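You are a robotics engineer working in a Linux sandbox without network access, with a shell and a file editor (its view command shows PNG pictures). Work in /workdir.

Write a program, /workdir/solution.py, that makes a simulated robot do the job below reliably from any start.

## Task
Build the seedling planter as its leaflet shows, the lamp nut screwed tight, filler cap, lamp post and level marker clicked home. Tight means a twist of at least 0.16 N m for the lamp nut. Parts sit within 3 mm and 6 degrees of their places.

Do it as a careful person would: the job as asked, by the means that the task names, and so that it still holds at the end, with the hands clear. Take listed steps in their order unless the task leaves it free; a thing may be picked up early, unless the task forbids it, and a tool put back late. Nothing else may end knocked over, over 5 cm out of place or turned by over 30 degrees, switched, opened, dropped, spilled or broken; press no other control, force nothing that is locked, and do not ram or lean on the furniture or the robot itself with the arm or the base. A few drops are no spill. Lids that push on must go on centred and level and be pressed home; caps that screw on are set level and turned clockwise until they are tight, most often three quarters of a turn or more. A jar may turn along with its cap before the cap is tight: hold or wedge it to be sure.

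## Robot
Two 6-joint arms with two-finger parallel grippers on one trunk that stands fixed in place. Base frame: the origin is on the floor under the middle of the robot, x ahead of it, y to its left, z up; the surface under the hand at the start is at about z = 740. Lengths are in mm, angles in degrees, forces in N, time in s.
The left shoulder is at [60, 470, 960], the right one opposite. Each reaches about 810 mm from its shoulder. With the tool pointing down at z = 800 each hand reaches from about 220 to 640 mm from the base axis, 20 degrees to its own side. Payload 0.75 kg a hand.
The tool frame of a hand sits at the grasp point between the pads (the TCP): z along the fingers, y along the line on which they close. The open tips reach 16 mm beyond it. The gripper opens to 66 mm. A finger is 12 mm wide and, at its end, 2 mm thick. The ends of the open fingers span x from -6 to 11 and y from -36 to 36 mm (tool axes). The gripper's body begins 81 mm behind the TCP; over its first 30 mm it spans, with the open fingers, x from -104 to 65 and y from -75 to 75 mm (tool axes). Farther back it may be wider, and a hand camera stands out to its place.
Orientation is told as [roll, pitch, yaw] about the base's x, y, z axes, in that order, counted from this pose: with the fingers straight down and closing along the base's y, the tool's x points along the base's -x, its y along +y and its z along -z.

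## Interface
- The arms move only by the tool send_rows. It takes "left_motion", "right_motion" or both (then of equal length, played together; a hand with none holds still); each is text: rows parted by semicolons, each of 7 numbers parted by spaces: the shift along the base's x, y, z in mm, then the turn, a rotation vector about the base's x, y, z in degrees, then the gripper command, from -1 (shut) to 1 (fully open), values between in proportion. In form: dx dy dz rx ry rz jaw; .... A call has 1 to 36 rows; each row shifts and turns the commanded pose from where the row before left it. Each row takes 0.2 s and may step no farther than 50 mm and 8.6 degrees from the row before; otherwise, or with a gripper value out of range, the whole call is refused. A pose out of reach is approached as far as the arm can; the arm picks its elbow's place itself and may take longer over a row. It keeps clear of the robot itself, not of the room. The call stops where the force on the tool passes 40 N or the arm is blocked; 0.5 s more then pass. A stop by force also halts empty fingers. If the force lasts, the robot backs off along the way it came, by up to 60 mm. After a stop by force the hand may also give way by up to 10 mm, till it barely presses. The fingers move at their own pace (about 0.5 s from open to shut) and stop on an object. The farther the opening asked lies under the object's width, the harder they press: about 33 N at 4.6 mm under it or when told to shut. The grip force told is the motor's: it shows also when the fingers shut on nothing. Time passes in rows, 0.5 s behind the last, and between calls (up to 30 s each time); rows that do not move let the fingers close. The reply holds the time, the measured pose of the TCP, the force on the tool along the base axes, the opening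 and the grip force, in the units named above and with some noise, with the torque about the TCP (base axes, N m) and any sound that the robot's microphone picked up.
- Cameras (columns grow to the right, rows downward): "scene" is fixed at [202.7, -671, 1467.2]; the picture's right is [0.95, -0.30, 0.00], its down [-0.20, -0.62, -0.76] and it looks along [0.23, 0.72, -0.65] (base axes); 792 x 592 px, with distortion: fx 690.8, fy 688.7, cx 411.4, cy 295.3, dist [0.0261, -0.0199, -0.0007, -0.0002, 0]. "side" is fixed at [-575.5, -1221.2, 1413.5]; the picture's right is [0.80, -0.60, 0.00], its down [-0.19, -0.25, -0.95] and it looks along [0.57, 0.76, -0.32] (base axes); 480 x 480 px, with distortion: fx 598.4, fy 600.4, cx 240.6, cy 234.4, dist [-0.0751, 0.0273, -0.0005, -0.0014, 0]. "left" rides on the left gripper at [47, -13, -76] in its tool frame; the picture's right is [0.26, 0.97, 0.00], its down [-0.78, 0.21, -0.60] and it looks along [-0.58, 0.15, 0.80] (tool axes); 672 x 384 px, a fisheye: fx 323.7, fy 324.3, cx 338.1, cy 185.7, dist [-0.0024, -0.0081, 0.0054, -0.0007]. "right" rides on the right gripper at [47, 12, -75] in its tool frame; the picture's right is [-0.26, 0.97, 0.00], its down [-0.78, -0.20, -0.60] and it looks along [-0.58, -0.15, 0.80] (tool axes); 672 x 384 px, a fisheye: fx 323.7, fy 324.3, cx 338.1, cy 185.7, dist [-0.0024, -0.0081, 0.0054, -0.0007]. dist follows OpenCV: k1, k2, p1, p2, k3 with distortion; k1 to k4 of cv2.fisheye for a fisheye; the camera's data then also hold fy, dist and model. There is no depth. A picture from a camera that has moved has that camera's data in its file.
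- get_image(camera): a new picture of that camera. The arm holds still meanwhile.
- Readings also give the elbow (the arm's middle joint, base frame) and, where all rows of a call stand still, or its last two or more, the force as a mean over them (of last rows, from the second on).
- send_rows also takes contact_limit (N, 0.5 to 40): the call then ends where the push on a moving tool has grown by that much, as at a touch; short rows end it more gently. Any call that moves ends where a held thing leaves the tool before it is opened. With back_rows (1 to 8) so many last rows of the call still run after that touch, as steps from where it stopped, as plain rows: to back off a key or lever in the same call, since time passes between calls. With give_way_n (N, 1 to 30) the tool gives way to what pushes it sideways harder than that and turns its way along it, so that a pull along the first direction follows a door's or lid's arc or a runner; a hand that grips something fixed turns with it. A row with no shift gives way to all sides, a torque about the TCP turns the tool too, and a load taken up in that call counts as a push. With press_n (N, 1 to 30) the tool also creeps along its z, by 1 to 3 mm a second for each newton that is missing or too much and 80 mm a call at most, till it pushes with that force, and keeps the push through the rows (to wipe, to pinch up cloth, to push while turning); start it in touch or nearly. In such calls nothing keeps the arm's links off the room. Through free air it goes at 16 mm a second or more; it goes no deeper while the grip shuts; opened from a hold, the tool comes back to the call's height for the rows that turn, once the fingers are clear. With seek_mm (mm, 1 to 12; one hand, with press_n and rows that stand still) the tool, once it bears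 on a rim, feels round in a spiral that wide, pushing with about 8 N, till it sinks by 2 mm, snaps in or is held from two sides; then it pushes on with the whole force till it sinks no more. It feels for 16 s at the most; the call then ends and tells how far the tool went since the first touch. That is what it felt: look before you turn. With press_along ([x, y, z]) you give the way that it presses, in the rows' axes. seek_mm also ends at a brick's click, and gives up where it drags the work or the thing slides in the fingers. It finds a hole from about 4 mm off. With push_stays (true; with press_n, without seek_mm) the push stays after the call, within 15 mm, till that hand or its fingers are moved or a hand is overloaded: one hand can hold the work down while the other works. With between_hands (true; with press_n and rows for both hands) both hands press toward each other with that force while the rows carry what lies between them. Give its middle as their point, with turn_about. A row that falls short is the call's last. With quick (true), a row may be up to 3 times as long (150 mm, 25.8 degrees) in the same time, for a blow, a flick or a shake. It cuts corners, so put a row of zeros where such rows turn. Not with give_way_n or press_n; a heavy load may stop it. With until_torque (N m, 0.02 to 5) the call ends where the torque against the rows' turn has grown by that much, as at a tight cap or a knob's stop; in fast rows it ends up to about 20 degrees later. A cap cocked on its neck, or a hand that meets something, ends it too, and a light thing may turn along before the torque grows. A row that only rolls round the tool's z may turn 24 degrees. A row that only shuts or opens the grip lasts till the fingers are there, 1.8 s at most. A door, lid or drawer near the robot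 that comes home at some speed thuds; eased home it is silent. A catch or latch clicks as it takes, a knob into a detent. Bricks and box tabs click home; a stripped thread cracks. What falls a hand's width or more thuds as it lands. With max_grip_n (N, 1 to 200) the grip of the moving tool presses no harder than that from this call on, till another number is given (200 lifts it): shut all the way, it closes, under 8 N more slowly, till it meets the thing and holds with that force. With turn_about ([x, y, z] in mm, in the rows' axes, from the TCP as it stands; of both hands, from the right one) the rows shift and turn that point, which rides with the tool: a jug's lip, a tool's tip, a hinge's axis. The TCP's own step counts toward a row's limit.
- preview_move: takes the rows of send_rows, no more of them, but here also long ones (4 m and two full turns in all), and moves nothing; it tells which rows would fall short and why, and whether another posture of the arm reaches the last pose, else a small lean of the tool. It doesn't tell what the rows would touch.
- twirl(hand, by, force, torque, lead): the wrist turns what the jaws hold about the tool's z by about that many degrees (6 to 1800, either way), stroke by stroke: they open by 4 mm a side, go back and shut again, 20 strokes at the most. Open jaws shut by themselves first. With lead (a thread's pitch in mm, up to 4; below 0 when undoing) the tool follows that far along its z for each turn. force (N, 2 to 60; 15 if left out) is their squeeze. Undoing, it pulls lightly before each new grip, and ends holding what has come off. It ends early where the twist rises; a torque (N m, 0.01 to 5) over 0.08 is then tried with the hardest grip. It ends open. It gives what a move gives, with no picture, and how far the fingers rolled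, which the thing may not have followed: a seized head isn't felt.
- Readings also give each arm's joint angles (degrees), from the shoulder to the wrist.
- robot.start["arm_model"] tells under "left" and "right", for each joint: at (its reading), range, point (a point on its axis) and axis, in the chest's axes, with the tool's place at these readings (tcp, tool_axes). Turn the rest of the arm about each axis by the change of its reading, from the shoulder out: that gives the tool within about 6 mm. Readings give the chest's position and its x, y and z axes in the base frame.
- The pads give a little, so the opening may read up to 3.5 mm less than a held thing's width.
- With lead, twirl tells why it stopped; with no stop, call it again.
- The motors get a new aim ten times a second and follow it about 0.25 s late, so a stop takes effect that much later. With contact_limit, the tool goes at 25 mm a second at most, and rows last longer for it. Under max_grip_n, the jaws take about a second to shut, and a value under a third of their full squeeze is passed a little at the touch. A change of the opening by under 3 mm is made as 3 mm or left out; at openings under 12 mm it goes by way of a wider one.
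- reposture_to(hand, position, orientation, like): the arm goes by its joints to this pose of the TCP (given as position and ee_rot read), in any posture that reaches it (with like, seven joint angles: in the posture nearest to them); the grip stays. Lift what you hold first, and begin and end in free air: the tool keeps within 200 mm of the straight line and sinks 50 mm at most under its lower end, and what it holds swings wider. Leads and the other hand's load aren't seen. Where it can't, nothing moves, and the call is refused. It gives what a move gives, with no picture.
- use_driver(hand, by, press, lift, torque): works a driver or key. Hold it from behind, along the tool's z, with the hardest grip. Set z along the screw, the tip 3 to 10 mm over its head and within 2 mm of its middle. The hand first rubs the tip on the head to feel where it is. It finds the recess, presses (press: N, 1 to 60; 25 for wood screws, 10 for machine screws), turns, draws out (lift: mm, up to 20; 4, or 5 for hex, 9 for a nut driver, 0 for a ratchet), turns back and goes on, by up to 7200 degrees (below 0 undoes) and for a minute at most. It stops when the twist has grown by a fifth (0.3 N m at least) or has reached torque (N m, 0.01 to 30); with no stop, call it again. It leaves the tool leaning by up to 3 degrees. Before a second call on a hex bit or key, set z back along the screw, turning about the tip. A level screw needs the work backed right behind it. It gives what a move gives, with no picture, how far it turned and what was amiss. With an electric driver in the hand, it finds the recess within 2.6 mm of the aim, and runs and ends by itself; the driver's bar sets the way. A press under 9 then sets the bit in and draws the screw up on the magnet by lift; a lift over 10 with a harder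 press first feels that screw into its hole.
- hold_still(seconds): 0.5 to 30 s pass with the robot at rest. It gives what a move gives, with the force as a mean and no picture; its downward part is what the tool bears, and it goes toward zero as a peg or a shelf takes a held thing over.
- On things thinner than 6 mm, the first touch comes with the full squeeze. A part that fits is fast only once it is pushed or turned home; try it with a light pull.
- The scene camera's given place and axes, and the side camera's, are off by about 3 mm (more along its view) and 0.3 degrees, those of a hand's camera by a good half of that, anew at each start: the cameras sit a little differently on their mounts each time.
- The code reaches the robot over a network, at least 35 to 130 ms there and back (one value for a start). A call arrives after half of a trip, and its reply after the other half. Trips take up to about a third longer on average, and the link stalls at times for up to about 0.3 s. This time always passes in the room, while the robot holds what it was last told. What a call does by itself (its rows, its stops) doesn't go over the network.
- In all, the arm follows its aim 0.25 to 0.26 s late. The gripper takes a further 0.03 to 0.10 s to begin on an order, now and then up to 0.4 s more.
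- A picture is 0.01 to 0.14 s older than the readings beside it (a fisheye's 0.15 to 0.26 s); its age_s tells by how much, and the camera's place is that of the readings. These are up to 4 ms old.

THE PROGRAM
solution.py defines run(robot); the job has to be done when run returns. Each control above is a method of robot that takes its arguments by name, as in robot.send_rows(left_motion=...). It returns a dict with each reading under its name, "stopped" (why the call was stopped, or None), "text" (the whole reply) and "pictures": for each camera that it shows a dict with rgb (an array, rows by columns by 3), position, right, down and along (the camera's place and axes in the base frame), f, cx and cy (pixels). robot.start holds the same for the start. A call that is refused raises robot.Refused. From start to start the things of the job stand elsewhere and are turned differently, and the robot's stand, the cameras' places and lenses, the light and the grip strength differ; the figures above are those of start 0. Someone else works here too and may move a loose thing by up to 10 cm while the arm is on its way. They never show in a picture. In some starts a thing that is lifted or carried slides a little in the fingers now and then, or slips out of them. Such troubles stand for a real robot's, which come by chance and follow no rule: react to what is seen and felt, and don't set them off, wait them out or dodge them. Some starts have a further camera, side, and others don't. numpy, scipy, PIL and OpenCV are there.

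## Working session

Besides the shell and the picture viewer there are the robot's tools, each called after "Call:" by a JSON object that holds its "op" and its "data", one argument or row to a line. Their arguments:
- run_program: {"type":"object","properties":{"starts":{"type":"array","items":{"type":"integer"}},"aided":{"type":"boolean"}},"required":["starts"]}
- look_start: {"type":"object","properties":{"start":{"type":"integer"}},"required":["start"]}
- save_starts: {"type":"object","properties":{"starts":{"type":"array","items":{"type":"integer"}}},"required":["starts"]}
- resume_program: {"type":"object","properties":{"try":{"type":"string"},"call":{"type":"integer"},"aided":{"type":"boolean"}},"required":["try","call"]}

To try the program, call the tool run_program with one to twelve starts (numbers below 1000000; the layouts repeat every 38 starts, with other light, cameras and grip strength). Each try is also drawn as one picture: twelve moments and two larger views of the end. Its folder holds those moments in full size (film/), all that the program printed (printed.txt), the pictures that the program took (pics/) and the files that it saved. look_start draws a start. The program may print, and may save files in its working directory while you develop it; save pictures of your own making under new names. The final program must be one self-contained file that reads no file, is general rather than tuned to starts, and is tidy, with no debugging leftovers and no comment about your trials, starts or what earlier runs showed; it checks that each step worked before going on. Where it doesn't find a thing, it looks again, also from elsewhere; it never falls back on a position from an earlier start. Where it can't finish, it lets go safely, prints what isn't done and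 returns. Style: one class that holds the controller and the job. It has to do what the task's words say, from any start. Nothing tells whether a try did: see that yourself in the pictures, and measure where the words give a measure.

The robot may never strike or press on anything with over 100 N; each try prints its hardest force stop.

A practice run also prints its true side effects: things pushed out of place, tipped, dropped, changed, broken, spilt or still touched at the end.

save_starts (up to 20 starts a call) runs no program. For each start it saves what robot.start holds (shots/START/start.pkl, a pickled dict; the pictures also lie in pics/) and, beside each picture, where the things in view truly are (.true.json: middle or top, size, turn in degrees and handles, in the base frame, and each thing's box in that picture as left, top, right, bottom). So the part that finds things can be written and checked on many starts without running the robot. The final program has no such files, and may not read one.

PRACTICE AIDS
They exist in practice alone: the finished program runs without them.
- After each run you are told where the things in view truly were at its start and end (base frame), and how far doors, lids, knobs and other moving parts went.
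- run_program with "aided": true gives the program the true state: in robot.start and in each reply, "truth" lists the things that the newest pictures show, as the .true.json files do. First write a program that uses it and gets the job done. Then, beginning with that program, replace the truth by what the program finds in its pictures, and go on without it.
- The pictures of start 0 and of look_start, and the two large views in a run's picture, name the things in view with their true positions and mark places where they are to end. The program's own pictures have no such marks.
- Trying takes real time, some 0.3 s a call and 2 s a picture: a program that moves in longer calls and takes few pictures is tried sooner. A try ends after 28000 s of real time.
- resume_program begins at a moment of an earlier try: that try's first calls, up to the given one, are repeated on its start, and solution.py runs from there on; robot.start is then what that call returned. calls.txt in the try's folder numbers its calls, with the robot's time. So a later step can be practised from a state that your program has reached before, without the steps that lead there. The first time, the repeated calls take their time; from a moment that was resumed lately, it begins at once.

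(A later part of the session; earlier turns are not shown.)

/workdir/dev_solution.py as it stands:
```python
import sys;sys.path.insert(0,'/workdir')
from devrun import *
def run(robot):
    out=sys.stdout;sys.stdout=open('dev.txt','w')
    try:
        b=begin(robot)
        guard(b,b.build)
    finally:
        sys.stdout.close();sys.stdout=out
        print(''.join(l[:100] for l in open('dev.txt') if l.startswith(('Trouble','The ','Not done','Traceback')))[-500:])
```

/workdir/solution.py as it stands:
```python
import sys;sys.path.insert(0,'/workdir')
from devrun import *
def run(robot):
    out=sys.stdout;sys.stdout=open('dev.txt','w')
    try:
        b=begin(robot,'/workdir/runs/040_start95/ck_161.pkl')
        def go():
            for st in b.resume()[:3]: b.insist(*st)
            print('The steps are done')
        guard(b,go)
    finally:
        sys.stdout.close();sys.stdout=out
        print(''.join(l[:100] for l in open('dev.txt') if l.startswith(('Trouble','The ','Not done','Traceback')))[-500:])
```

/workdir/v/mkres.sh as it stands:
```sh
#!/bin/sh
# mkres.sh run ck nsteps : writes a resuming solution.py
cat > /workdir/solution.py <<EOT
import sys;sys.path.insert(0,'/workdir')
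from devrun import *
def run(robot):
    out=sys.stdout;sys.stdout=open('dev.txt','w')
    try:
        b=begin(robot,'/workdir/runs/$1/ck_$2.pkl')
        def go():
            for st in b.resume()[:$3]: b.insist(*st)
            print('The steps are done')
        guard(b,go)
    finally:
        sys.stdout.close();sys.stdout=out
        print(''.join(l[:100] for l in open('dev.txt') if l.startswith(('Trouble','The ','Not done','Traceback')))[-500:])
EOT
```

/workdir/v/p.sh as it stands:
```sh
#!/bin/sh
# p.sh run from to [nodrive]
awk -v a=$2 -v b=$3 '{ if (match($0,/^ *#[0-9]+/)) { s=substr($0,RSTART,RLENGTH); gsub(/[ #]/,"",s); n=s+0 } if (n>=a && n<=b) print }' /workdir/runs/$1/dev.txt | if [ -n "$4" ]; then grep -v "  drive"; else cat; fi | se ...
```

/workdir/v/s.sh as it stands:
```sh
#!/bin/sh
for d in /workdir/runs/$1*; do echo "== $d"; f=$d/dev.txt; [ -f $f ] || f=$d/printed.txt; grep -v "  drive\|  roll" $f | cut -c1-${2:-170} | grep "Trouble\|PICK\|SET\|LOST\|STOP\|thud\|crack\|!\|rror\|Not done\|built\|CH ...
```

```bash
cd /workdir && W=200 v/p.sh 042_start95 168 200 | sed 's/mv \[[^]]*\] err \[[^]]*\]//' | cut -c1-150; sleep 60; cut -c1-200 v/dry.out
```

```text
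#168 grip 0 gap 33.0 F 29.0
 #169 send_rows STOP stopped in row 5 (left hand): the held thing left the tool; the commanded pose is now the measured one []
Trouble: the pump has slid down in the fingers.
#169 SET DOWN pump (262.0,160.0,740.0 y30.0 l0.0)
#170 drive l 13  tcp [-1.3 1.6 -4.7] 
#171 look l pump[0.67/0.51/53] d=[-0.4 -2.4 1.7 -2.1 0.6 -1.2]
#172 drive l 4  tcp [1.3 -4.3 12.3] C F[-8.5, 13.5, 19.6] gap 12.6
#173 grip 31 gap 30.6 F 0.1
#174 drive l 5  tcp [0.7 -0.5 2.] C F[-0.6, 2.7, -7.7] gap 30.6
#174 PICK pump (263.9,155.0,740.0 y29.6 l0.0) left cost 0.7 tilt 10 [-58. 32. 14. 0. 53. 1.]
#175 drive l 4  tcp [1.2 1. 1.3] 
#176 look l pump[0.83/0.79/104] d=[-0.2 0.6 -0. -0. 0. -1.1]
#177 drive l 4  tcp [-0.5 -0.3 0.5] 
#178 drive l 4  tcp [-0.3 -1. 2.4] 
#179 drive l 1  tcp [-0.5 1.6 -1.4] 
#180 drive l 1  tcp [-0.5 1.2 -1.4] 
#181 drive l 1  tcp [-1.6 -1.1 -0.] 
#182 drive l 1  tcp [-0.5 -0.8 1.1] 
#183 grip 0 gap 33.0 F 29.1
#184 drive l 3  tcp [0.6 -1.2 2.4] C F[-1.4, 2.5, -8.1] gap 33.0
#185 look l pump[0.82/0.52/80] d=[0. 0.5 -0.4 -0.1 0.1 0.1]
#186 drive l 30  tcp [2.5 -1. 1.9] 
#187 look l pump[] d=[0. 0.7 1. -0. -0.1 0.1] trough[0.87/0.63/163] d=[0. -0.6 0. -0. 0. 0.1]
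#188 drive l 4  tcp [-2.6 -0.8 -2.3] 
#189 drive l 1  tcp [-1.3 -2.3 2.5] 
#190 drive l 1  tcp [0.1 -0.6 0.3] 
#191 drive l 12  tcp [0.3 -0.1 4.4] C F[-17.4, 20.2, 3.8] gap 33.0
#192 look l pump[] d=[-0.4 0.5 -0.3 -0. 0. 0.] trough[0.74/0.70/110] d=[0.3 -0.5 0. 0. -0. -0.]
#192 miss pump [0.7 -1.4 -0.2 -0.2 -0. -0.2]
#193 drive l 4  tcp [1. -0.9 4.9] C F[-18.1, 19.6, 5.6] gap 33.0
#193 miss pump [0.3 -1.1 -0.2 -0.3 -0.1 -0.1]
#194 grip 43 gap 42.8 F 0.1
#195 drive l 5  tcp [-0.1 -0. -1.8] C F[-2.2, 1.8, -6.8] gap 42.8
#196 look l pump[0.79/0.68/76] d=[0.3 -1.5 0.6 -0.1 0.2 0.2] trough[0.71/0.62/160] d=[0.6 -0.5 0. -0. 0. 0.2]
#196 miss pump [-0.2 -0.9 0.6 -0.1 0.2 0.]
#196 CHECKPOINT fit_in float t=386 real 421
#196 PICK float (263.3,-340.0,740.0 y-0.2 l0.0) right cost 0.1 tilt 0 [33. 8. 53. 0. 28. -58.]
#197 drive l 17  tcp [-0.5 0.1 1.8] 
#198 drive r 16  tcp [-0.4 -1.7 -5.] 
#199 look r float[0.96/0.88/94] d=[0.1 -0.1 0.1 0. 0. 0.]
#200 drive r 3  tcp [-0.6 -3.3 -3.8] 
0 t=893 pics=136 cpu=22 floL0/0P capL0/0P marR0/10P pumL0/-10P floL0/-10P capL0/-10P capL1/-20 potL1/20 pluL1/-30 domR1/-20 domR2/-30 posR2/-38
1 t=818 pics=129 cpu=22 floL0/0P capR0/10P nutR0/0P marR0/0P capR1/-20 potL4/-45 pluL1/-20 domR1/-20 domR6/-52P domR2/-30 posR2/-38
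2 t=784 pics=126 cpu=17 pumL0/0P floL0/0P capR0/10P marR0/0P capR1/-20 pluL1/-30 domR1/-20 domR2/-30 posR2/-38
3 t=831 pics=129 cpu=19 pumL2/20P floL0/0P capR0/-10P marR0/10P pumL2/-20 capR1/-20 potL4/-45 domR1/-20 posR1/-30P domR3/-38
4 t=802 pics=126 cpu=18 pumL0/0P floL0/0P capL0/0P marR0/0P troR1/20 capL1/-20 pluL2/-38 domR1/-20 domR2/-30 posR2/-38
5 t=827 pics=126 cpu=18 pumL0/-10P floL0/0P capR0/-10P marR0/0P capR1/-20 potL1/20 pluL1/-30 domR1/-20 domR2/-30 posR2/-38
6 t=840 pics=132 cpu=24 pumL0/0P floL0/0P capR0/10P nutR0/0P marR0/0P troR1/-10 capR1/-20 pluL1/-30 pluL2/-30 domR0/-20 domR9/-48P domR2/-30 posR2/-38
7 t=791 pics=126 cpu=18 pumL0/0P floL0/0P capR0/10P marR0/0P capR1/-20 potL1/20 pluL2/-38 domR1/-20 domR3/-38 posR2/-38
8 t=805 pics=129 cpu=21 pumL0/0P floL0/0P capR0/-10P nutR0/-10P marR0/0P capR1/-20 pluL4/-45 domR1/-20 domR3/-38 posR2/-38
9 t=823 pics=126 cpu=20 pumL0/0P floR0/0P capL0/0P marR0/0P troR1/-10 capL1/-20 potL1/-30 pluL4/-45 domR0/-20 domR4/-45 posR2/-38
10 t=821 pics=126 cpu=19 floL0/0P capL0/0P nutR0/0P marL1/-10P troR1/20 capL1/-20 potL2/-30 pluL3/-38 domR1/-20 domR2/-30 posR2/-38
11 t=801 pics=126 cpu=20 pumL0/0P floL0/0P capR0/-10P marL0/0P troR1/20 capR1/-20 domR1/-20 domR6/-45 posR2/-38
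12 t=808 pics=126 cpu=19 pumL0/0P floL0/0P capL1/20P marR0/0P capR1/-20 potL4/-45 pluL2/-38 domR1/-20 domR3/-38 posR2/-38
13 t=804 pics=126 cpu=19 pumL0/0P floL0/0P capR0/-10P marR0/0P capR1/-20 potL4/-45 domR0/-20 domR2/-30 posR2/-38
14 t=820 pics=126 cpu=20 pumL0/0P floL0/0P capR1/-20P marR0/0P capR1/-20 potL4/-45 pluL1/-20 domR1/-20 domR2/-30 posR2/-38
15 t=831 pics=132 cpu=20 pumL0/0P floL0/0P capL0/0P nutR0/0P marR0/0P troR1/-10 capL1/-20 potL1/20 pluL3/-38 domR0/-20 posR1/-30P domR6/-52
16 t=786 pics=123 cpu=17 floL0/0P capR0/0P marR0/0P troR1/20 capR1/-20 potL2/-30 pluL1/20 domR1/-20 domR2/-30 posR2/-38
17 t=848 pics=132 cpu=21 pumL0/0P floL0/0P capR1/-20P nutR0/0P marR0/0P capR1/-20 potL1/20 pluL4/-45 domR1/-20 posR1/-30P domR6/-52
18 t=823 pics=132 cpu=23 pumL0/0P floL0/0P capL0/0P nutR0/0P marR0/0P troR1/-10 capL1/-20 potL1/20 pluL1/-30 domR0/-20 domR8/-48P domR2/-30 posR2/-38
19 t=813 pics=126 cpu=18 pumL0/0P floL0/0P capR0/-10P marR0/0P capR1/-20 potL1/20 pluL2/-38 domR1/-20 domR2/-38 posR2/-38
20 t=820 pics=126 cpu=20 pumL0/0P floR0/10P capR0/-10P marR0/0P capR1/-20 potL1/20 pluL1/-20 domR1/-20 domR6/-45 posR2/-38
21 t=813 pics=126 cpu=18 pumL0/-10P floL0/0P capR0/10P marR0/0P capR1/-20 potL1/-30 pluL1/-20 domR1/-20 domR2/-30 posR2/-38
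22 t=795 pics=126 cpu=19 pumL0/0P floL0/0P capR0/10P marR0/0P troR1/-10 capR1/-20 potL3/-38 pluL1/20 domR1/-20 domR3/-38 posR2/-38
23 t=800 pics=129 cpu=20 floL0/0P capL1/20P nutR0/0P marR0/0P troR1/20 decL2/0 capR1/-20 potL1/20 pluL5/-45 domR0/-20 posR1/-30P domR2/-38
24 t=807 pics=129 cpu=20 pumL1/0P floL0/0P capL1/20P marL0/0P troR1/20 decL1/0 capR1/-20 potL1/-10 pluL4/-45 domR0/-20 posR1/-30P domR6/-52
25 t=768 pics=123 cpu=18 pumL0/0P floL0/0P capR0/10P capR1/-20 domR1/-20 domR2/-30 posR2/-38
26 t=827 pics=129 cpu=21 pumL0/0P floL0/0P capR0/10P marR0/0P capR1/-20 potL1/-30 pluL1/-20 domR1/-20 posR1/-30P domR6/-52
27 t=831 pics=129 cpu=22 pumL0/0P floL0/0P capR0/10P marL0/0P troR1/-10 capR1/-20 potL4/-45 pluL3/-38 domR1/-20 posR1/-30P domR4/-38
28 t=798 pics=126 cpu=20 pumL0/0P floL0/0P capL0/0P marR0/0P capL1/-20 potL4/-38 pluL1/-30 domR0/-20 domR6/-38 posR2/-38
29 t=827 pics=132 cpu=23 pumL0/0P floL0/0P capR0/10P nutR0/0P marR0/0P troR1/20 capR1/-20 potL1/-30 domR0/-20 domR14/55P domR2/-30 posR2/-38
30 t=816 pics=129 cpu=21 pumL0/0P floL0/0P capL0/0P marR0/0P capL1/-20 potL6/-48P pluL1/-30 domR1/-20 domR2/-30 posR2/-38
31 t=808 pics=129 cpu=20 pumL0/0P floL0/0P capR0/-10P marR0/0P capR1/-20 potL4/-38 pluL6/-52 domR1/-20 posR1/-30P domR6/-52
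32 t=823 pics=126 cpu=19 pumL0/0P floL0/0P capR0/10P marR0/0P capR1/-20 potL2/-38 pluL2/-30 domR1/-20 domR2/-30 posR2/-38
33 t=831 pics=132 cpu=20 pumL0/0P floL0/0P capR0/-10P nutR0/0P marR0/0P troR1/-10 capR1/-20 potL1/-30 pluL1/-30 domR1/-20 posR1/-30P domR4/-45
34 t=798 pics=129 cpu=23 pumL0/0P floL0/0P capR0/10P marR0/0P troR1/-10 capR1/-20 potL1/20 domR1/-20 domR9/-55P domR2/-30 posR2/-38
35 t=826 pics=129 cpu=19 pumL0/0P floR0/-10P capR0/0P marR0/0P troR1/20 capR1/-20 pluL2/-38 domR0/-20 posR1/-30P domR3/-38
36 t=807 pics=126 cpu=18 pumL0/0P floL0/0P capR0/-10P marR0/0P troR1/-10 capR1/-20 pluL1/-20 domR1/-20 domR2/-30 posR2/-38
37 t=778 pics=123 cpu=17 pumL0/0P floL0/0P capL1/20P capR1/-20 potL1/-30 pluL1/-30 domR1/-20 domR2/-30 posR2/-38
```

```bash
cd /workdir && cp dev_solution.py solution.py
```

```text
(no output)
```

Call:
{"op": "run_program", "data": {
  "starts": [103,104,105,106,107,108,109,110,111,112,113,114],
  "aided": true
}}

```text
start 103: the program ran to its end; ended at 1093 s after 641 calls; force stops 0; side effects: none; picture: runs/043_start103/film.png
truly, at the start (base frame, mm): planter trough middle [571.0, 62.0, 771.0], turned -91.0 degrees; water pump middle [374.0, 120.0, 765.0], turned -82.0 degrees; level float middle [432.0, 61.0, 782.0], turned -79.0 degrees; planter deck middle [541.0, 293.0, 757.0], turned -4.0 degrees; net pot middle [423.0, 442.0, 760.0], turned -100.0 degrees; seedling plug middle [334.0, 349.0, 770.0], turned -117.0 degrees; grow dome middle [317.0, -360.0, 760.0], turned -70.0 degrees; net pot middle [503.0, 414.0, 760.0], turned -104.0 degrees; seedling plug middle [499.0, 489.0, 770.0], turned -54.0 degrees; grow dome middle [513.0, -368.0, 760.0], turned -74.0 degrees; net pot middle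 [578.0, 440.0, 760.0], turned -90.0 degrees; seedling plug middle [582.0, 517.0, 770.0], turned 4.0 degrees; grow dome middle [566.0, -299.0, 760.0], turned -89.0 degrees; net pot middle [773.0, 356.0, 760.0], turned -117.0 degrees; seedling plug middle [775.0, 447.0, 770.0], turned 26.0 degrees; grow dome middle [759.0, -306.0, 760.0], turned -126.0 degrees
truly, at the end (base frame, mm): planter trough middle [390.0, -2.0, 771.0], turned 178.0 degrees; water pump middle [435.0, -13.0, 771.0], turned -2.0 degrees; level float middle [285.0, -11.0, 788.0], turned -76.0 degrees; planter deck middle [392.0, 16.0, 813.0], turned 178.0 degrees; net pot middle [289.0, 41.0, 794.0], turned -107.0 degrees; seedling plug middle [289.0, 41.0, 806.0], turned -125.0 degrees; grow dome middle [288.0, 40.0, 826.0], turned -73.0 degrees; net pot middle [357.0, 41.0, 794.0], turned -106.0 degrees; seedling plug middle [357.0, 41.0, 806.0], turned -55.0 degrees; grow dome middle [357.0, 41.0, 826.0], turned -75.0 degrees; net pot middle [426.0, 37.0, 794.0], turned -104.0 degrees; seedling plug middle [427.0, 37.0, 806.0], turned 6.0 degrees; grow dome middle [427.0, 37.0, 826.0], turned -70.0 degrees; net pot middle [497.0, 33.0, 794.0], turned 137.0 degrees; seedling plug middle [497.0, 33.0, 806.0], turned 24.0 degrees; grow dome middle [497.0, 33.0, 826.0], turned -36.0 degrees
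Trouble: the deck slipped out.
The planter is built.

start 104: the program ran to its end; ended at 1058 s after 601 calls; force stops 0; side effects: none; picture: runs/043_start104/film.png
truly, at the start (base frame, mm): planter trough middle [569.0, 41.0, 771.0], turned -91.0 degrees; water pump middle [346.0, 86.0, 765.0], turned -117.0 degrees; level float middle [420.0, 58.0, 782.0], turned -109.0 degrees; planter deck middle [539.0, 279.0, 757.0], turned -5.0 degrees; net pot middle [382.0, 401.0, 760.0], turned -70.0 degrees; seedling plug middle [322.0, 357.0, 770.0], turned -99.0 degrees; grow dome middle [324.0, -352.0, 760.0], turned -98.0 degrees; net pot middle [507.0, 398.0, 760.0], turned -127.0 degrees; seedling plug middle [522.0, 465.0, 770.0], turned -60.0 degrees; grow dome middle [486.0, -409.0, 760.0], turned -85.0 degrees; net pot middle [581.0, 400.0, 760.0], turned -75.0 degrees; seedling plug middle [575.0, 467.0, 770.0], turned 4.0 degrees; grow dome middle [693.0, -242.0, 760.0], turned -90.0 degrees; net pot middle [777.0, 395.0, 760.0], turned -75.0 degrees; seedling plug middle [736.0, 479.0, 770.0], turned 78.0 degrees; grow dome middle [649.0, -382.0, 760.0], turned -87.0 degrees
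truly, at the end (base frame, mm): planter trough middle [406.0, 10.0, 771.0], turned -177.0 degrees; water pump middle [452.0, 2.0, 771.0], turned 3.0 degrees; level float middle [302.0, -7.0, 788.0], turned -102.0 degrees; planter deck middle [405.0, 28.0, 813.0], turned -177.0 degrees; net pot middle [300.0, 45.0, 794.0], turned -73.0 degrees; seedling plug middle [300.0, 45.0, 806.0], turned -100.0 degrees; grow dome middle [299.0, 45.0, 826.0], turned -96.0 degrees; net pot middle [370.0, 48.0, 794.0], turned -127.0 degrees; seedling plug middle [370.0, 47.0, 806.0], turned -60.0 degrees; grow dome middle [370.0, 47.0, 826.0], turned -83.0 degrees; net pot middle [440.0, 52.0, 794.0], turned -73.0 degrees; seedling plug middle [440.0, 52.0, 806.0], turned 6.0 degrees; grow dome middle [510.0, 54.0, 826.0], turned -40.0 degrees; net pot middle [510.0, 55.0, 794.0], turned -160.0 degrees; seedling plug middle [510.0, 54.0, 806.0], turned 67.0 degrees; grow dome middle [439.0, 52.0, 826.0], turned -91.0 degrees
The planter is built.

start 105: the program ran to its end; ended at 1042 s after 587 calls; force stops 0; side effects: none; picture: runs/043_start105/film.png
truly, at the start (base frame, mm): planter trough middle [596.0, 40.0, 771.0], turned -84.0 degrees; water pump middle [429.0, 139.0, 765.0], turned -107.0 degrees; level float middle [376.0, 64.0, 782.0], turned -66.0 degrees; planter deck middle [531.0, 286.0, 757.0], turned 3.0 degrees; net pot middle [422.0, 427.0, 760.0], turned -84.0 degrees; seedling plug middle [359.0, 408.0, 770.0], turned -129.0 degrees; grow dome middle [444.0, -420.0, 760.0], turned -80.0 degrees; net pot middle [513.0, 422.0, 760.0], turned -79.0 degrees; seedling plug middle [436.0, 488.0, 770.0], turned -44.0 degrees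; grow dome middle [521.0, -385.0, 760.0], turned -85.0 degrees; net pot middle [581.0, 397.0, 760.0], turned -102.0 degrees; seedling plug middle [515.0, 496.0, 770.0], turned -1.0 degrees; grow dome middle [607.0, -375.0, 760.0], turned -85.0 degrees; net pot middle [722.0, 296.0, 760.0], turned -99.0 degrees; seedling plug middle [594.0, 482.0, 770.0], turned 84.0 degrees; grow dome middle [786.0, -361.0, 760.0], turned -81.0 degrees
truly, at the end (base frame, mm): planter trough middle [402.0, -4.0, 771.0], turned 179.0 degrees; water pump middle [446.0, -15.0, 771.0], turned -1.0 degrees; level float middle [296.0, -14.0, 788.0], turned -67.0 degrees; planter deck middle [401.0, 15.0, 813.0], turned 179.0 degrees; net pot middle [296.0, 38.0, 794.0], turned -80.0 degrees; seedling plug middle [296.0, 38.0, 806.0], turned -125.0 degrees; grow dome middle [297.0, 38.0, 826.0], turned -80.0 degrees; net pot middle [366.0, 37.0, 794.0], turned -79.0 degrees; seedling plug middle [365.0, 37.0, 806.0], turned -44.0 degrees; grow dome middle [366.0, 36.0, 826.0], turned -85.0 degrees; net pot middle [435.0, 35.0, 794.0], turned -108.0 degrees; seedling plug middle [435.0, 36.0, 806.0], turned -4.0 degrees; grow dome middle [435.0, 36.0, 826.0], turned -86.0 degrees; net pot middle [506.0, 35.0, 794.0], turned -129.0 degrees; seedling plug middle [506.0, 35.0, 806.0], turned 86.0 degrees; grow dome middle [506.0, 36.0, 826.0], turned -82.0 degrees
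The planter is built.

start 106: the program ran to its end; ended at 246 s after 130 calls; force stops 0; side effects: none; picture: runs/043_start106/film.png
truly, at the start (base frame, mm): planter trough middle [570.0, 27.0, 771.0], turned -90.0 degrees; water pump middle [366.0, 110.0, 765.0], turned -93.0 degrees; level float middle [435.0, 117.0, 782.0], turned -106.0 degrees; planter deck middle [492.0, 277.0, 757.0], turned -7.0 degrees; net pot middle [436.0, 451.0, 760.0], turned -82.0 degrees; seedling plug middle [341.0, 418.0, 770.0], turned -84.0 degrees; grow dome middle [371.0, -398.0, 760.0], turned -113.0 degrees; net pot middle [521.0, 397.0, 760.0], turned -102.0 degrees; seedling plug middle [503.0, 481.0, 770.0], turned -70.0 degrees; grow dome middle [443.0, -383.0, 760.0], turned -90.0 degrees; net pot middle [603.0, 399.0, 760.0], turned -92.0 degrees; seedling plug middle [571.0, 455.0, 770.0], turned -5.0 degrees; grow dome middle [547.0, -392.0, 760.0], turned -75.0 degrees; net pot middle [782.0, 301.0, 760.0], turned -77.0 degrees; seedling plug middle [734.0, 364.0, 770.0], turned 30.0 degrees; grow dome middle [732.0, -383.0, 760.0], turned -117.0 degrees
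truly, at the end (base frame, mm): planter trough middle [397.0, 7.0, 771.0], turned 179.0 degrees; water pump middle [285.0, 270.0, 753.0], turned 84.0 degrees; level float middle [343.0, 178.0, 782.0], turned -105.0 degrees; planter deck middle [492.0, 277.0, 757.0], turned -7.0 degrees; net pot middle [436.0, 451.0, 760.0], turned -82.0 degrees; seedling plug middle [341.0, 418.0, 770.0], turned -84.0 degrees; grow dome middle [371.0, -398.0, 760.0], turned -113.0 degrees; net pot middle [521.0, 397.0, 760.0], turned -102.0 degrees; seedling plug middle [503.0, 481.0, 770.0], turned -70.0 degrees; grow dome middle [443.0, -383.0, 760.0], turned -90.0 degrees; net pot middle [603.0, 399.0, 760.0], turned -92.0 degrees; seedling plug middle [571.0, 455.0, 770.0], turned -5.0 degrees; grow dome middle [547.0, -392.0, 760.0], turned -75.0 degrees; net pot middle [782.0, 301.0, 760.0], turned -77.0 degrees; seedling plug middle [734.0, 364.0, 770.0], turned 30.0 degrees; grow dome middle [732.0, -383.0, 760.0], turned -117.0 degrees
Trouble: the pump slipped out.
Trouble: no way to carry the pump.
Trouble: no way to carry the pump.
Trouble: no way to carry the pump.
Trouble: no way to carry the pump.
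Trouble: no way to carry the pump.
Not done: fit the pump, fit the float, fit the deck, fit the marker, fit the cap, fit the pot, fit t

start 107: the program ran to its end; ended at 1085 s after 612 calls; force stops 0; side effects: none; picture: runs/043_start107/film.png
truly, at the start (base frame, mm): planter trough middle [584.0, 47.0, 771.0], turned -101.0 degrees; water pump middle [376.0, 102.0, 765.0], turned -105.0 degrees; level float middle [441.0, 74.0, 782.0], turned -111.0 degrees; planter deck middle [552.0, 291.0, 757.0], turned 2.0 degrees; net pot middle [409.0, 423.0, 760.0], turned -68.0 degrees; seedling plug middle [343.0, 402.0, 770.0], turned -69.0 degrees; grow dome middle [448.0, -361.0, 760.0], turned -81.0 degrees; net pot middle [487.0, 394.0, 760.0], turned -85.0 degrees; seedling plug middle [505.0, 454.0, 770.0], turned -13.0 degrees; grow dome middle [518.0, -393.0, 760.0], turned -99.0 degrees; net pot middle [550.0, 398.0, 760.0], turned -98.0 degrees; seedling plug middle [535.0, 507.0, 770.0], turned -3.0 degrees; grow dome middle [594.0, -387.0, 760.0], turned -85.0 degrees; net pot middle [770.0, 348.0, 760.0], turned -68.0 degrees; seedling plug middle [797.0, 462.0, 770.0], turned 91.0 degrees; grow dome middle [767.0, -266.0, 760.0], turned -121.0 degrees
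truly, at the end (base frame, mm): planter trough middle [390.0, 9.0, 771.0], turned -178.0 degrees; water pump middle [435.0, 1.0, 771.0], turned 2.0 degrees; level float middle [285.0, -6.0, 788.0], turned -106.0 degrees; planter deck middle [389.0, 27.0, 813.0], turned -178.0 degrees; net pot middle [284.0, 46.0, 794.0], turned -67.0 degrees; seedling plug middle [284.0, 45.0, 806.0], turned -68.0 degrees; grow dome middle [284.0, 46.0, 826.0], turned -80.0 degrees; net pot middle [352.0, 46.0, 794.0], turned -78.0 degrees; seedling plug middle [352.0, 46.0, 806.0], turned -6.0 degrees; grow dome middle [352.0, 47.0, 826.0], turned -97.0 degrees; net pot middle [422.0, 50.0, 794.0], turned -98.0 degrees; seedling plug middle [422.0, 49.0, 806.0], turned -3.0 degrees; grow dome middle [421.0, 49.0, 826.0], turned -83.0 degrees; net pot middle [492.0, 53.0, 794.0], turned -164.0 degrees; seedling plug middle [492.0, 54.0, 806.0], turned 13.0 degrees; grow dome middle [493.0, 53.0, 826.0], turned -62.0 degrees
The planter is built.

start 108: the program ran to its end; ended at 1069 s after 580 calls; force stops 0; side effects: none; picture: runs/043_start108/film.png
truly, at the start (base frame, mm): planter trough middle [567.0, 22.0, 771.0], turned -92.0 degrees; water pump middle [440.0, 157.0, 765.0], turned -75.0 degrees; level float middle [425.0, 66.0, 782.0], turned -109.0 degrees; planter deck middle [505.0, 274.0, 757.0], turned -4.0 degrees; net pot middle [423.0, 415.0, 760.0], turned -97.0 degrees; seedling plug middle [543.0, 532.0, 770.0], turned -85.0 degrees; grow dome middle [392.0, -388.0, 760.0], turned -101.0 degrees; net pot middle [523.0, 411.0, 760.0], turned -79.0 degrees; seedling plug middle [466.0, 490.0, 770.0], turned -60.0 degrees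; grow dome middle [474.0, -406.0, 760.0], turned -84.0 degrees; net pot middle [595.0, 410.0, 760.0], turned -113.0 degrees; seedling plug middle [601.0, 497.0, 770.0], turned 35.0 degrees; grow dome middle [581.0, -384.0, 760.0], turned -87.0 degrees; net pot middle [744.0, 352.0, 760.0], turned -107.0 degrees; seedling plug middle [748.0, 453.0, 770.0], turned 95.0 degrees; grow dome middle [678.0, -361.0, 760.0], turned -83.0 degrees
truly, at the end (base frame, mm): planter trough middle [395.0, 5.0, 771.0], turned 179.0 degrees; water pump middle [440.0, -5.0, 771.0], turned 179.0 degrees; level float middle [289.0, -5.0, 788.0], turned -105.0 degrees; planter deck middle [395.0, 24.0, 813.0], turned 179.0 degrees; net pot middle [289.0, 47.0, 794.0], turned -102.0 degrees; seedling plug middle [360.0, 46.0, 806.0], turned -82.0 degrees; grow dome middle [290.0, 48.0, 826.0], turned -102.0 degrees; net pot middle [360.0, 46.0, 794.0], turned -77.0 degrees; seedling plug middle [289.0, 48.0, 806.0], turned -66.0 degrees; grow dome middle [360.0, 46.0, 826.0], turned -86.0 degrees; net pot middle [429.0, 45.0, 794.0], turned -110.0 degrees; seedling plug middle [429.0, 45.0, 806.0], turned 36.0 degrees; grow dome middle [430.0, 45.0, 826.0], turned -88.0 degrees; net pot middle [499.0, 44.0, 794.0], turned -129.0 degrees; seedling plug middle [499.0, 44.0, 806.0], turned 88.0 degrees; grow dome middle [499.0, 44.0, 826.0], turned -84.0 degrees
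The planter is built.

start 109: the program ran to its end; ended at 1075 s after 610 calls; force stops 0; side effects: none; picture: runs/043_start109/film.png
truly, at the start (base frame, mm): planter trough middle [566.0, 63.0, 771.0], turned -89.0 degrees; water pump middle [378.0, 141.0, 765.0], turned -63.0 degrees; level float middle [433.0, 126.0, 782.0], turned -70.0 degrees; planter deck middle [551.0, 298.0, 757.0], turned 0.0 degrees; net pot middle [351.0, 379.0, 760.0], turned -102.0 degrees; seedling plug middle [394.0, 485.0, 770.0], turned -73.0 degrees; grow dome middle [370.0, -355.0, 760.0], turned -82.0 degrees; net pot middle [469.0, 439.0, 760.0], turned -73.0 degrees; seedling plug middle [535.0, 518.0, 770.0], turned -25.0 degrees; grow dome middle [518.0, -362.0, 760.0], turned -95.0 degrees; net pot middle [580.0, 405.0, 760.0], turned -108.0 degrees; seedling plug middle [589.0, 481.0, 770.0], turned 1.0 degrees; grow dome middle [584.0, -404.0, 760.0], turned -93.0 degrees; net pot middle [727.0, 401.0, 760.0], turned -106.0 degrees; seedling plug middle [725.0, 466.0, 770.0], turned 37.0 degrees; grow dome middle [752.0, -261.0, 760.0], turned -125.0 degrees
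truly, at the end (base frame, mm): planter trough middle [402.0, 12.0, 771.0], turned 179.0 degrees; water pump middle [447.0, 2.0, 771.0], turned -1.0 degrees; level float middle [297.0, 2.0, 788.0], turned -71.0 degrees; planter deck middle [403.0, 30.0, 813.0], turned 179.0 degrees; net pot middle [299.0, 53.0, 794.0], turned -105.0 degrees; seedling plug middle [298.0, 53.0, 806.0], turned -77.0 degrees; grow dome middle [299.0, 52.0, 826.0], turned -82.0 degrees; net pot middle [369.0, 52.0, 794.0], turned -76.0 degrees; seedling plug middle [369.0, 52.0, 806.0], turned -28.0 degrees; grow dome middle [369.0, 52.0, 826.0], turned -112.0 degrees; net pot middle [438.0, 52.0, 794.0], turned -108.0 degrees; seedling plug middle [439.0, 52.0, 806.0], turned 1.0 degrees; grow dome middle [438.0, 52.0, 826.0], turned -94.0 degrees; net pot middle [509.0, 50.0, 794.0], turned -180.0 degrees; seedling plug middle [509.0, 50.0, 806.0], turned 38.0 degrees; grow dome middle [509.0, 51.0, 826.0], turned -66.0 degrees
The planter is built.

start 110: the program ran to its end; ended at 1073 s after 593 calls; force stops 0; side effects: none; picture: runs/043_start110/film.png
truly, at the start (base frame, mm): planter trough middle [567.0, 60.0, 771.0], turned -87.0 degrees; water pump middle [343.0, 63.0, 765.0], turned -80.0 degrees; level float middle [433.0, 100.0, 782.0], turned -71.0 degrees; planter deck middle [522.0, 293.0, 757.0], turned -3.0 degrees; net pot middle [410.0, 417.0, 760.0], turned -79.0 degrees; seedling plug middle [328.0, 444.0, 770.0], turned -87.0 degrees; grow dome middle [327.0, -373.0, 760.0], turned -69.0 degrees; net pot middle [527.0, 412.0, 760.0], turned -83.0 degrees; seedling plug middle [533.0, 480.0, 770.0], turned -52.0 degrees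; grow dome middle [447.0, -378.0, 760.0], turned -114.0 degrees; net pot middle [597.0, 441.0, 760.0], turned -89.0 degrees; seedling plug middle [607.0, 513.0, 770.0], turned -18.0 degrees; grow dome middle [545.0, -361.0, 760.0], turned -124.0 degrees; net pot middle [695.0, 440.0, 760.0], turned -98.0 degrees; seedling plug middle [666.0, 495.0, 770.0], turned 84.0 degrees; grow dome middle [743.0, -326.0, 760.0], turned -102.0 degrees
truly, at the end (base frame, mm): planter trough middle [400.0, 9.0, 771.0], turned -179.0 degrees; water pump middle [445.0, -1.0, 771.0], turned 0.0 degrees; level float middle [295.0, -4.0, 788.0], turned -71.0 degrees; planter deck middle [400.0, 27.0, 813.0], turned -179.0 degrees; net pot middle [295.0, 47.0, 794.0], turned -76.0 degrees; seedling plug middle [294.0, 47.0, 806.0], turned -83.0 degrees; grow dome middle [294.0, 47.0, 826.0], turned -68.0 degrees; net pot middle [366.0, 50.0, 794.0], turned -83.0 degrees; seedling plug middle [366.0, 50.0, 806.0], turned -54.0 degrees; grow dome middle [366.0, 50.0, 826.0], turned -129.0 degrees; net pot middle [434.0, 49.0, 794.0], turned -87.0 degrees; seedling plug middle [434.0, 49.0, 806.0], turned -18.0 degrees; grow dome middle [434.0, 49.0, 826.0], turned -124.0 degrees; net pot middle [505.0, 51.0, 794.0], turned -114.0 degrees; seedling plug middle [506.0, 51.0, 806.0], turned 99.0 degrees; grow dome middle [505.0, 52.0, 826.0], turned -14.0 degrees
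Trouble: the dome was missed.
The planter is built.

start 111: the program ran to its end; ended at 1088 s after 590 calls; force stops 0; side effects: none; picture: runs/043_start111/film.png
truly, at the start (base frame, mm): planter trough middle [611.0, 43.0, 771.0], turned -92.0 degrees; water pump middle [458.0, 136.0, 765.0], turned -67.0 degrees; level float middle [485.0, -27.0, 782.0], turned -70.0 degrees; planter deck middle [500.0, 284.0, 757.0], turned -6.0 degrees; net pot middle [405.0, 402.0, 760.0], turned -93.0 degrees; seedling plug middle [298.0, 359.0, 770.0], turned -98.0 degrees; grow dome middle [408.0, -382.0, 760.0], turned -87.0 degrees; net pot middle [507.0, 410.0, 760.0], turned -84.0 degrees; seedling plug middle [425.0, 460.0, 770.0], turned -26.0 degrees; grow dome middle [504.0, -394.0, 760.0], turned -108.0 degrees; net pot middle [587.0, 400.0, 760.0], turned -90.0 degrees; seedling plug middle [564.0, 458.0, 770.0], turned 19.0 degrees; grow dome middle [607.0, -383.0, 760.0], turned -104.0 degrees; net pot middle [650.0, 410.0, 760.0], turned -104.0 degrees; seedling plug middle [761.0, 419.0, 770.0], turned 72.0 degrees; grow dome middle [747.0, -268.0, 760.0], turned -83.0 degrees
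truly, at the end (base frame, mm): planter trough middle [399.0, 6.0, 771.0], turned 179.0 degrees; water pump middle [444.0, -5.0, 771.0], turned -2.0 degrees; level float middle [294.0, -3.0, 788.0], turned -77.0 degrees; planter deck middle [400.0, 24.0, 813.0], turned 179.0 degrees; net pot middle [295.0, 48.0, 794.0], turned -99.0 degrees; seedling plug middle [294.0, 48.0, 806.0], turned -100.0 degrees; grow dome middle [295.0, 48.0, 826.0], turned -88.0 degrees; net pot middle [364.0, 46.0, 794.0], turned -87.0 degrees; seedling plug middle [364.0, 46.0, 806.0], turned -28.0 degrees; grow dome middle [364.0, 47.0, 826.0], turned -110.0 degrees; net pot middle [434.0, 44.0, 794.0], turned -89.0 degrees; seedling plug middle [434.0, 45.0, 806.0], turned 25.0 degrees; grow dome middle [434.0, 45.0, 826.0], turned -105.0 degrees; net pot middle [505.0, 44.0, 794.0], turned -122.0 degrees; seedling plug middle [505.0, 44.0, 806.0], turned 58.0 degrees; grow dome middle [504.0, 44.0, 826.0], turned -24.0 degrees
Trouble: the cap was missed.
Trouble: the cap has been moved.
Trouble: the dome is not where it was.
The planter is built.

start 112: the program ran to its end; ended at 1034 s after 600 calls; force stops 0; side effects: none; picture: runs/043_start112/film.png
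truly, at the start (base frame, mm): planter trough middle [571.0, 43.0, 771.0], turned -82.0 degrees; water pump middle [363.0, 102.0, 765.0], turned -71.0 degrees; level float middle [415.0, 143.0, 782.0], turned -75.0 degrees; planter deck middle [544.0, 279.0, 757.0], turned 2.0 degrees; net pot middle [301.0, 346.0, 760.0], turned -94.0 degrees; seedling plug middle [379.0, 482.0, 770.0], turned -70.0 degrees; grow dome middle [324.0, -360.0, 760.0], turned -91.0 degrees; net pot middle [480.0, 413.0, 760.0], turned -100.0 degrees; seedling plug middle [434.0, 487.0, 770.0], turned -64.0 degrees; grow dome middle [519.0, -410.0, 760.0], turned -95.0 degrees; net pot middle [564.0, 410.0, 760.0], turned -96.0 degrees; seedling plug middle [717.0, 490.0, 770.0], turned -2.0 degrees; grow dome middle [606.0, -388.0, 760.0], turned -84.0 degrees; net pot middle [659.0, 405.0, 760.0], turned -63.0 degrees; seedling plug middle [543.0, 472.0, 770.0], turned 57.0 degrees; grow dome middle [716.0, -397.0, 760.0], turned -74.0 degrees
truly, at the end (base frame, mm): planter trough middle [395.0, 0.0, 771.0], turned -179.0 degrees; water pump middle [440.0, -9.0, 771.0], turned 0.0 degrees; level float middle [290.0, -13.0, 788.0], turned -71.0 degrees; planter deck middle [394.0, 18.0, 813.0], turned -179.0 degrees; net pot middle [288.0, 38.0, 794.0], turned -89.0 degrees; seedling plug middle [288.0, 38.0, 806.0], turned -65.0 degrees; grow dome middle [287.0, 39.0, 826.0], turned -86.0 degrees; net pot middle [358.0, 40.0, 794.0], turned -98.0 degrees; seedling plug middle [358.0, 40.0, 806.0], turned -64.0 degrees; grow dome middle [359.0, 40.0, 826.0], turned -93.0 degrees; net pot middle [427.0, 41.0, 794.0], turned -104.0 degrees; seedling plug middle [498.0, 41.0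, 806.0], turned -13.0 degrees; grow dome middle [427.0, 41.0, 826.0], turned -83.0 degrees; net pot middle [498.0, 40.0, 794.0], turned -74.0 degrees; seedling plug middle [427.0, 40.0, 806.0], turned 56.0 degrees; grow dome middle [499.0, 41.0, 826.0], turned -73.0 degrees
The planter is built.

start 113: the program ran to its end; ended at 1046 s after 604 calls; force stops 0; side effects: none; picture: runs/043_start113/film.png
truly, at the start (base frame, mm): planter trough middle [562.0, 53.0, 771.0], turned -95.0 degrees; water pump middle [393.0, 173.0, 765.0], turned -53.0 degrees; level float middle [389.0, 100.0, 782.0], turned -104.0 degrees; planter deck middle [515.0, 290.0, 757.0], turned 1.0 degrees; net pot middle [389.0, 407.0, 760.0], turned -96.0 degrees; seedling plug middle [407.0, 489.0, 770.0], turned -58.0 degrees; grow dome middle [354.0, -282.0, 760.0], turned -117.0 degrees; net pot middle [530.0, 410.0, 760.0], turned -92.0 degrees; seedling plug middle [469.0, 462.0, 770.0], turned -51.0 degrees; grow dome middle [440.0, -398.0, 760.0], turned -59.0 degrees; net pot middle [597.0, 447.0, 760.0], turned -104.0 degrees; seedling plug middle [609.0, 519.0, 770.0], turned 19.0 degrees; grow dome middle [539.0, -402.0, 760.0], turned -96.0 degrees; net pot middle [720.0, 304.0, 760.0], turned -110.0 degrees; seedling plug middle [726.0, 462.0, 770.0], turned 30.0 degrees; grow dome middle [639.0, -378.0, 760.0], turned -127.0 degrees
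truly, at the end (base frame, mm): planter trough middle [396.0, 6.0, 771.0], turned -179.0 degrees; water pump middle [441.0, -4.0, 771.0], turned 1.0 degrees; level float middle [291.0, -8.0, 788.0], turned -100.0 degrees; planter deck middle [395.0, 24.0, 813.0], turned -179.0 degrees; net pot middle [290.0, 45.0, 794.0], turned -99.0 degrees; seedling plug middle [290.0, 45.0, 806.0], turned -57.0 degrees; grow dome middle [290.0, 44.0, 826.0], turned -115.0 degrees; net pot middle [360.0, 45.0, 794.0], turned -94.0 degrees; seedling plug middle [360.0, 45.0, 806.0], turned -52.0 degrees; grow dome middle [360.0, 45.0, 826.0], turned -57.0 degrees; net pot middle [429.0, 46.0, 794.0], turned -104.0 degrees; seedling plug middle [429.0, 47.0, 806.0], turned 18.0 degrees; grow dome middle [429.0, 46.0, 826.0], turned -112.0 degrees; net pot middle [499.0, 50.0, 794.0], turned -106.0 degrees; seedling plug middle [499.0, 50.0, 806.0], turned -11.0 degrees; grow dome middle [499.0, 50.0, 826.0], turned -138.0 degrees
The planter is built.

start 114: the program ran to its end; ended at 1171 s after 676 calls; force stops 0; side effects: none; picture: runs/043_start114/film.png
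truly, at the start (base frame, mm): planter trough middle [608.0, 130.0, 771.0], turned -80.0 degrees; water pump middle [373.0, 220.0, 765.0], turned -100.0 degrees; level float middle [433.0, 188.0, 782.0], turned -119.0 degrees; planter deck middle [502.0, 387.0, 757.0], turned 0.0 degrees; net pot middle [309.0, 418.0, 760.0], turned -121.0 degrees; seedling plug middle [413.0, 595.0, 770.0], turned -114.0 degrees; grow dome middle [392.0, -276.0, 760.0], turned -123.0 degrees; net pot middle [409.0, 490.0, 760.0], turned -102.0 degrees; seedling plug middle [503.0, 570.0, 770.0], turned -21.0 degrees; grow dome middle [481.0, -271.0, 760.0], turned -57.0 degrees; net pot middle [688.0, 434.0, 760.0], turned -91.0 degrees; seedling plug middle [575.0, 566.0, 770.0], turned -17.0 degrees; grow dome middle [565.0, -283.0, 760.0], turned -75.0 degrees; net pot middle [661.0, 528.0, 760.0], turned -103.0 degrees; seedling plug middle [725.0, 500.0, 770.0], turned 96.0 degrees; grow dome middle [677.0, -260.0, 760.0], turned -84.0 degrees
truly, at the end (base frame, mm): planter trough middle [384.0, 32.0, 771.0], turned -179.0 degrees; water pump middle [430.0, 22.0, 771.0], turned 0.0 degrees; planter deck middle [383.0, 49.0, 813.0], turned -179.0 degrees; net pot middle [277.0, 69.0, 794.0], turned -122.0 degrees; seedling plug middle [277.0, 70.0, 806.0], turned -116.0 degrees; grow dome middle [277.0, 69.0, 826.0], turned -122.0 degrees; net pot middle [347.0, 70.0, 794.0], turned -102.0 degrees; seedling plug middle [347.0, 70.0, 806.0], turned -22.0 degrees; grow dome middle [347.0, 70.0, 826.0], turned -56.0 degrees; net pot middle [487.0, 73.0, 794.0], turned -89.0 degrees; seedling plug middle [416.0, 72.0, 806.0], turned -19.0 degrees; grow dome middle [416.0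, 72.0, 826.0], turned -92.0 degrees; net pot middle [417.0, 72.0, 794.0], turned -105.0 degrees; seedling plug middle [487.0, 73.0, 806.0], turned 82.0 degrees; grow dome middle [487.0, 73.0, 826.0], turned -94.0 degrees; grow lamp middle [385.0, 26.0, 931.0], turned 179.0 degrees
Trouble: the deck does not sit in its place.
The planter is built.
```

```bash
cd /workdir; ls; wc -l src/*.py planter.py; v/s.sh 043_start106 | grep -v "PICK\|torque grew" | head -80
```

```text
__pycache__
ba.py
build.sh
dbg.py
dev.py
dev_solution.py
devrun.py
geo.py
geo_old.py
kin.py
models.py
pics
planter.py
runs
shots
solution.py
src
src_bak1
start0
v
vis.py
   248 src/1_geo.py
   284 src/2_eye.py
   248 src/3_models.py
   452 src/4_class.py
   172 src/5_plan.py
   500 src/6_job.py
  1904 planter.py
  3808 total
== /workdir/runs/043_start106
#38 SET DOWN pump (262.0,160.0,740.0 y86.9 l0.0)
#51 SET DOWN float (342.0,180.0,740.0 y0.0 l0.0)
#64 SET DOWN cap (302.0,-120.0,740.0 y-0.0 l0.0)
#79 SET DOWN marker (262.0,-180.0,740.0 y-0.0 l0.0)
   #124 send_rows STOP stopped in row 6 (left hand): the held thing left the tool; the commanded pose is now the measured one []
Trouble: the pump slipped out.
#126  look l !pump[0.00/0.00/103] d=[0. 0. 0. 0. 0. 0.]
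Trouble: no way to carry the pump.
Trouble: no way to carry the pump.
Trouble: no way to carry the pump.
Trouble: no way to carry the pump.
Trouble: no way to carry the pump.
Not done: fit the pump, fit the float, fit the deck, fit the marker, fit the cap, fit the pot, fit the pot, fit the pot, fit the pot, fit the plug, fit the plug, fit the 
#130 CHECKPOINT end t=246 real 392
```

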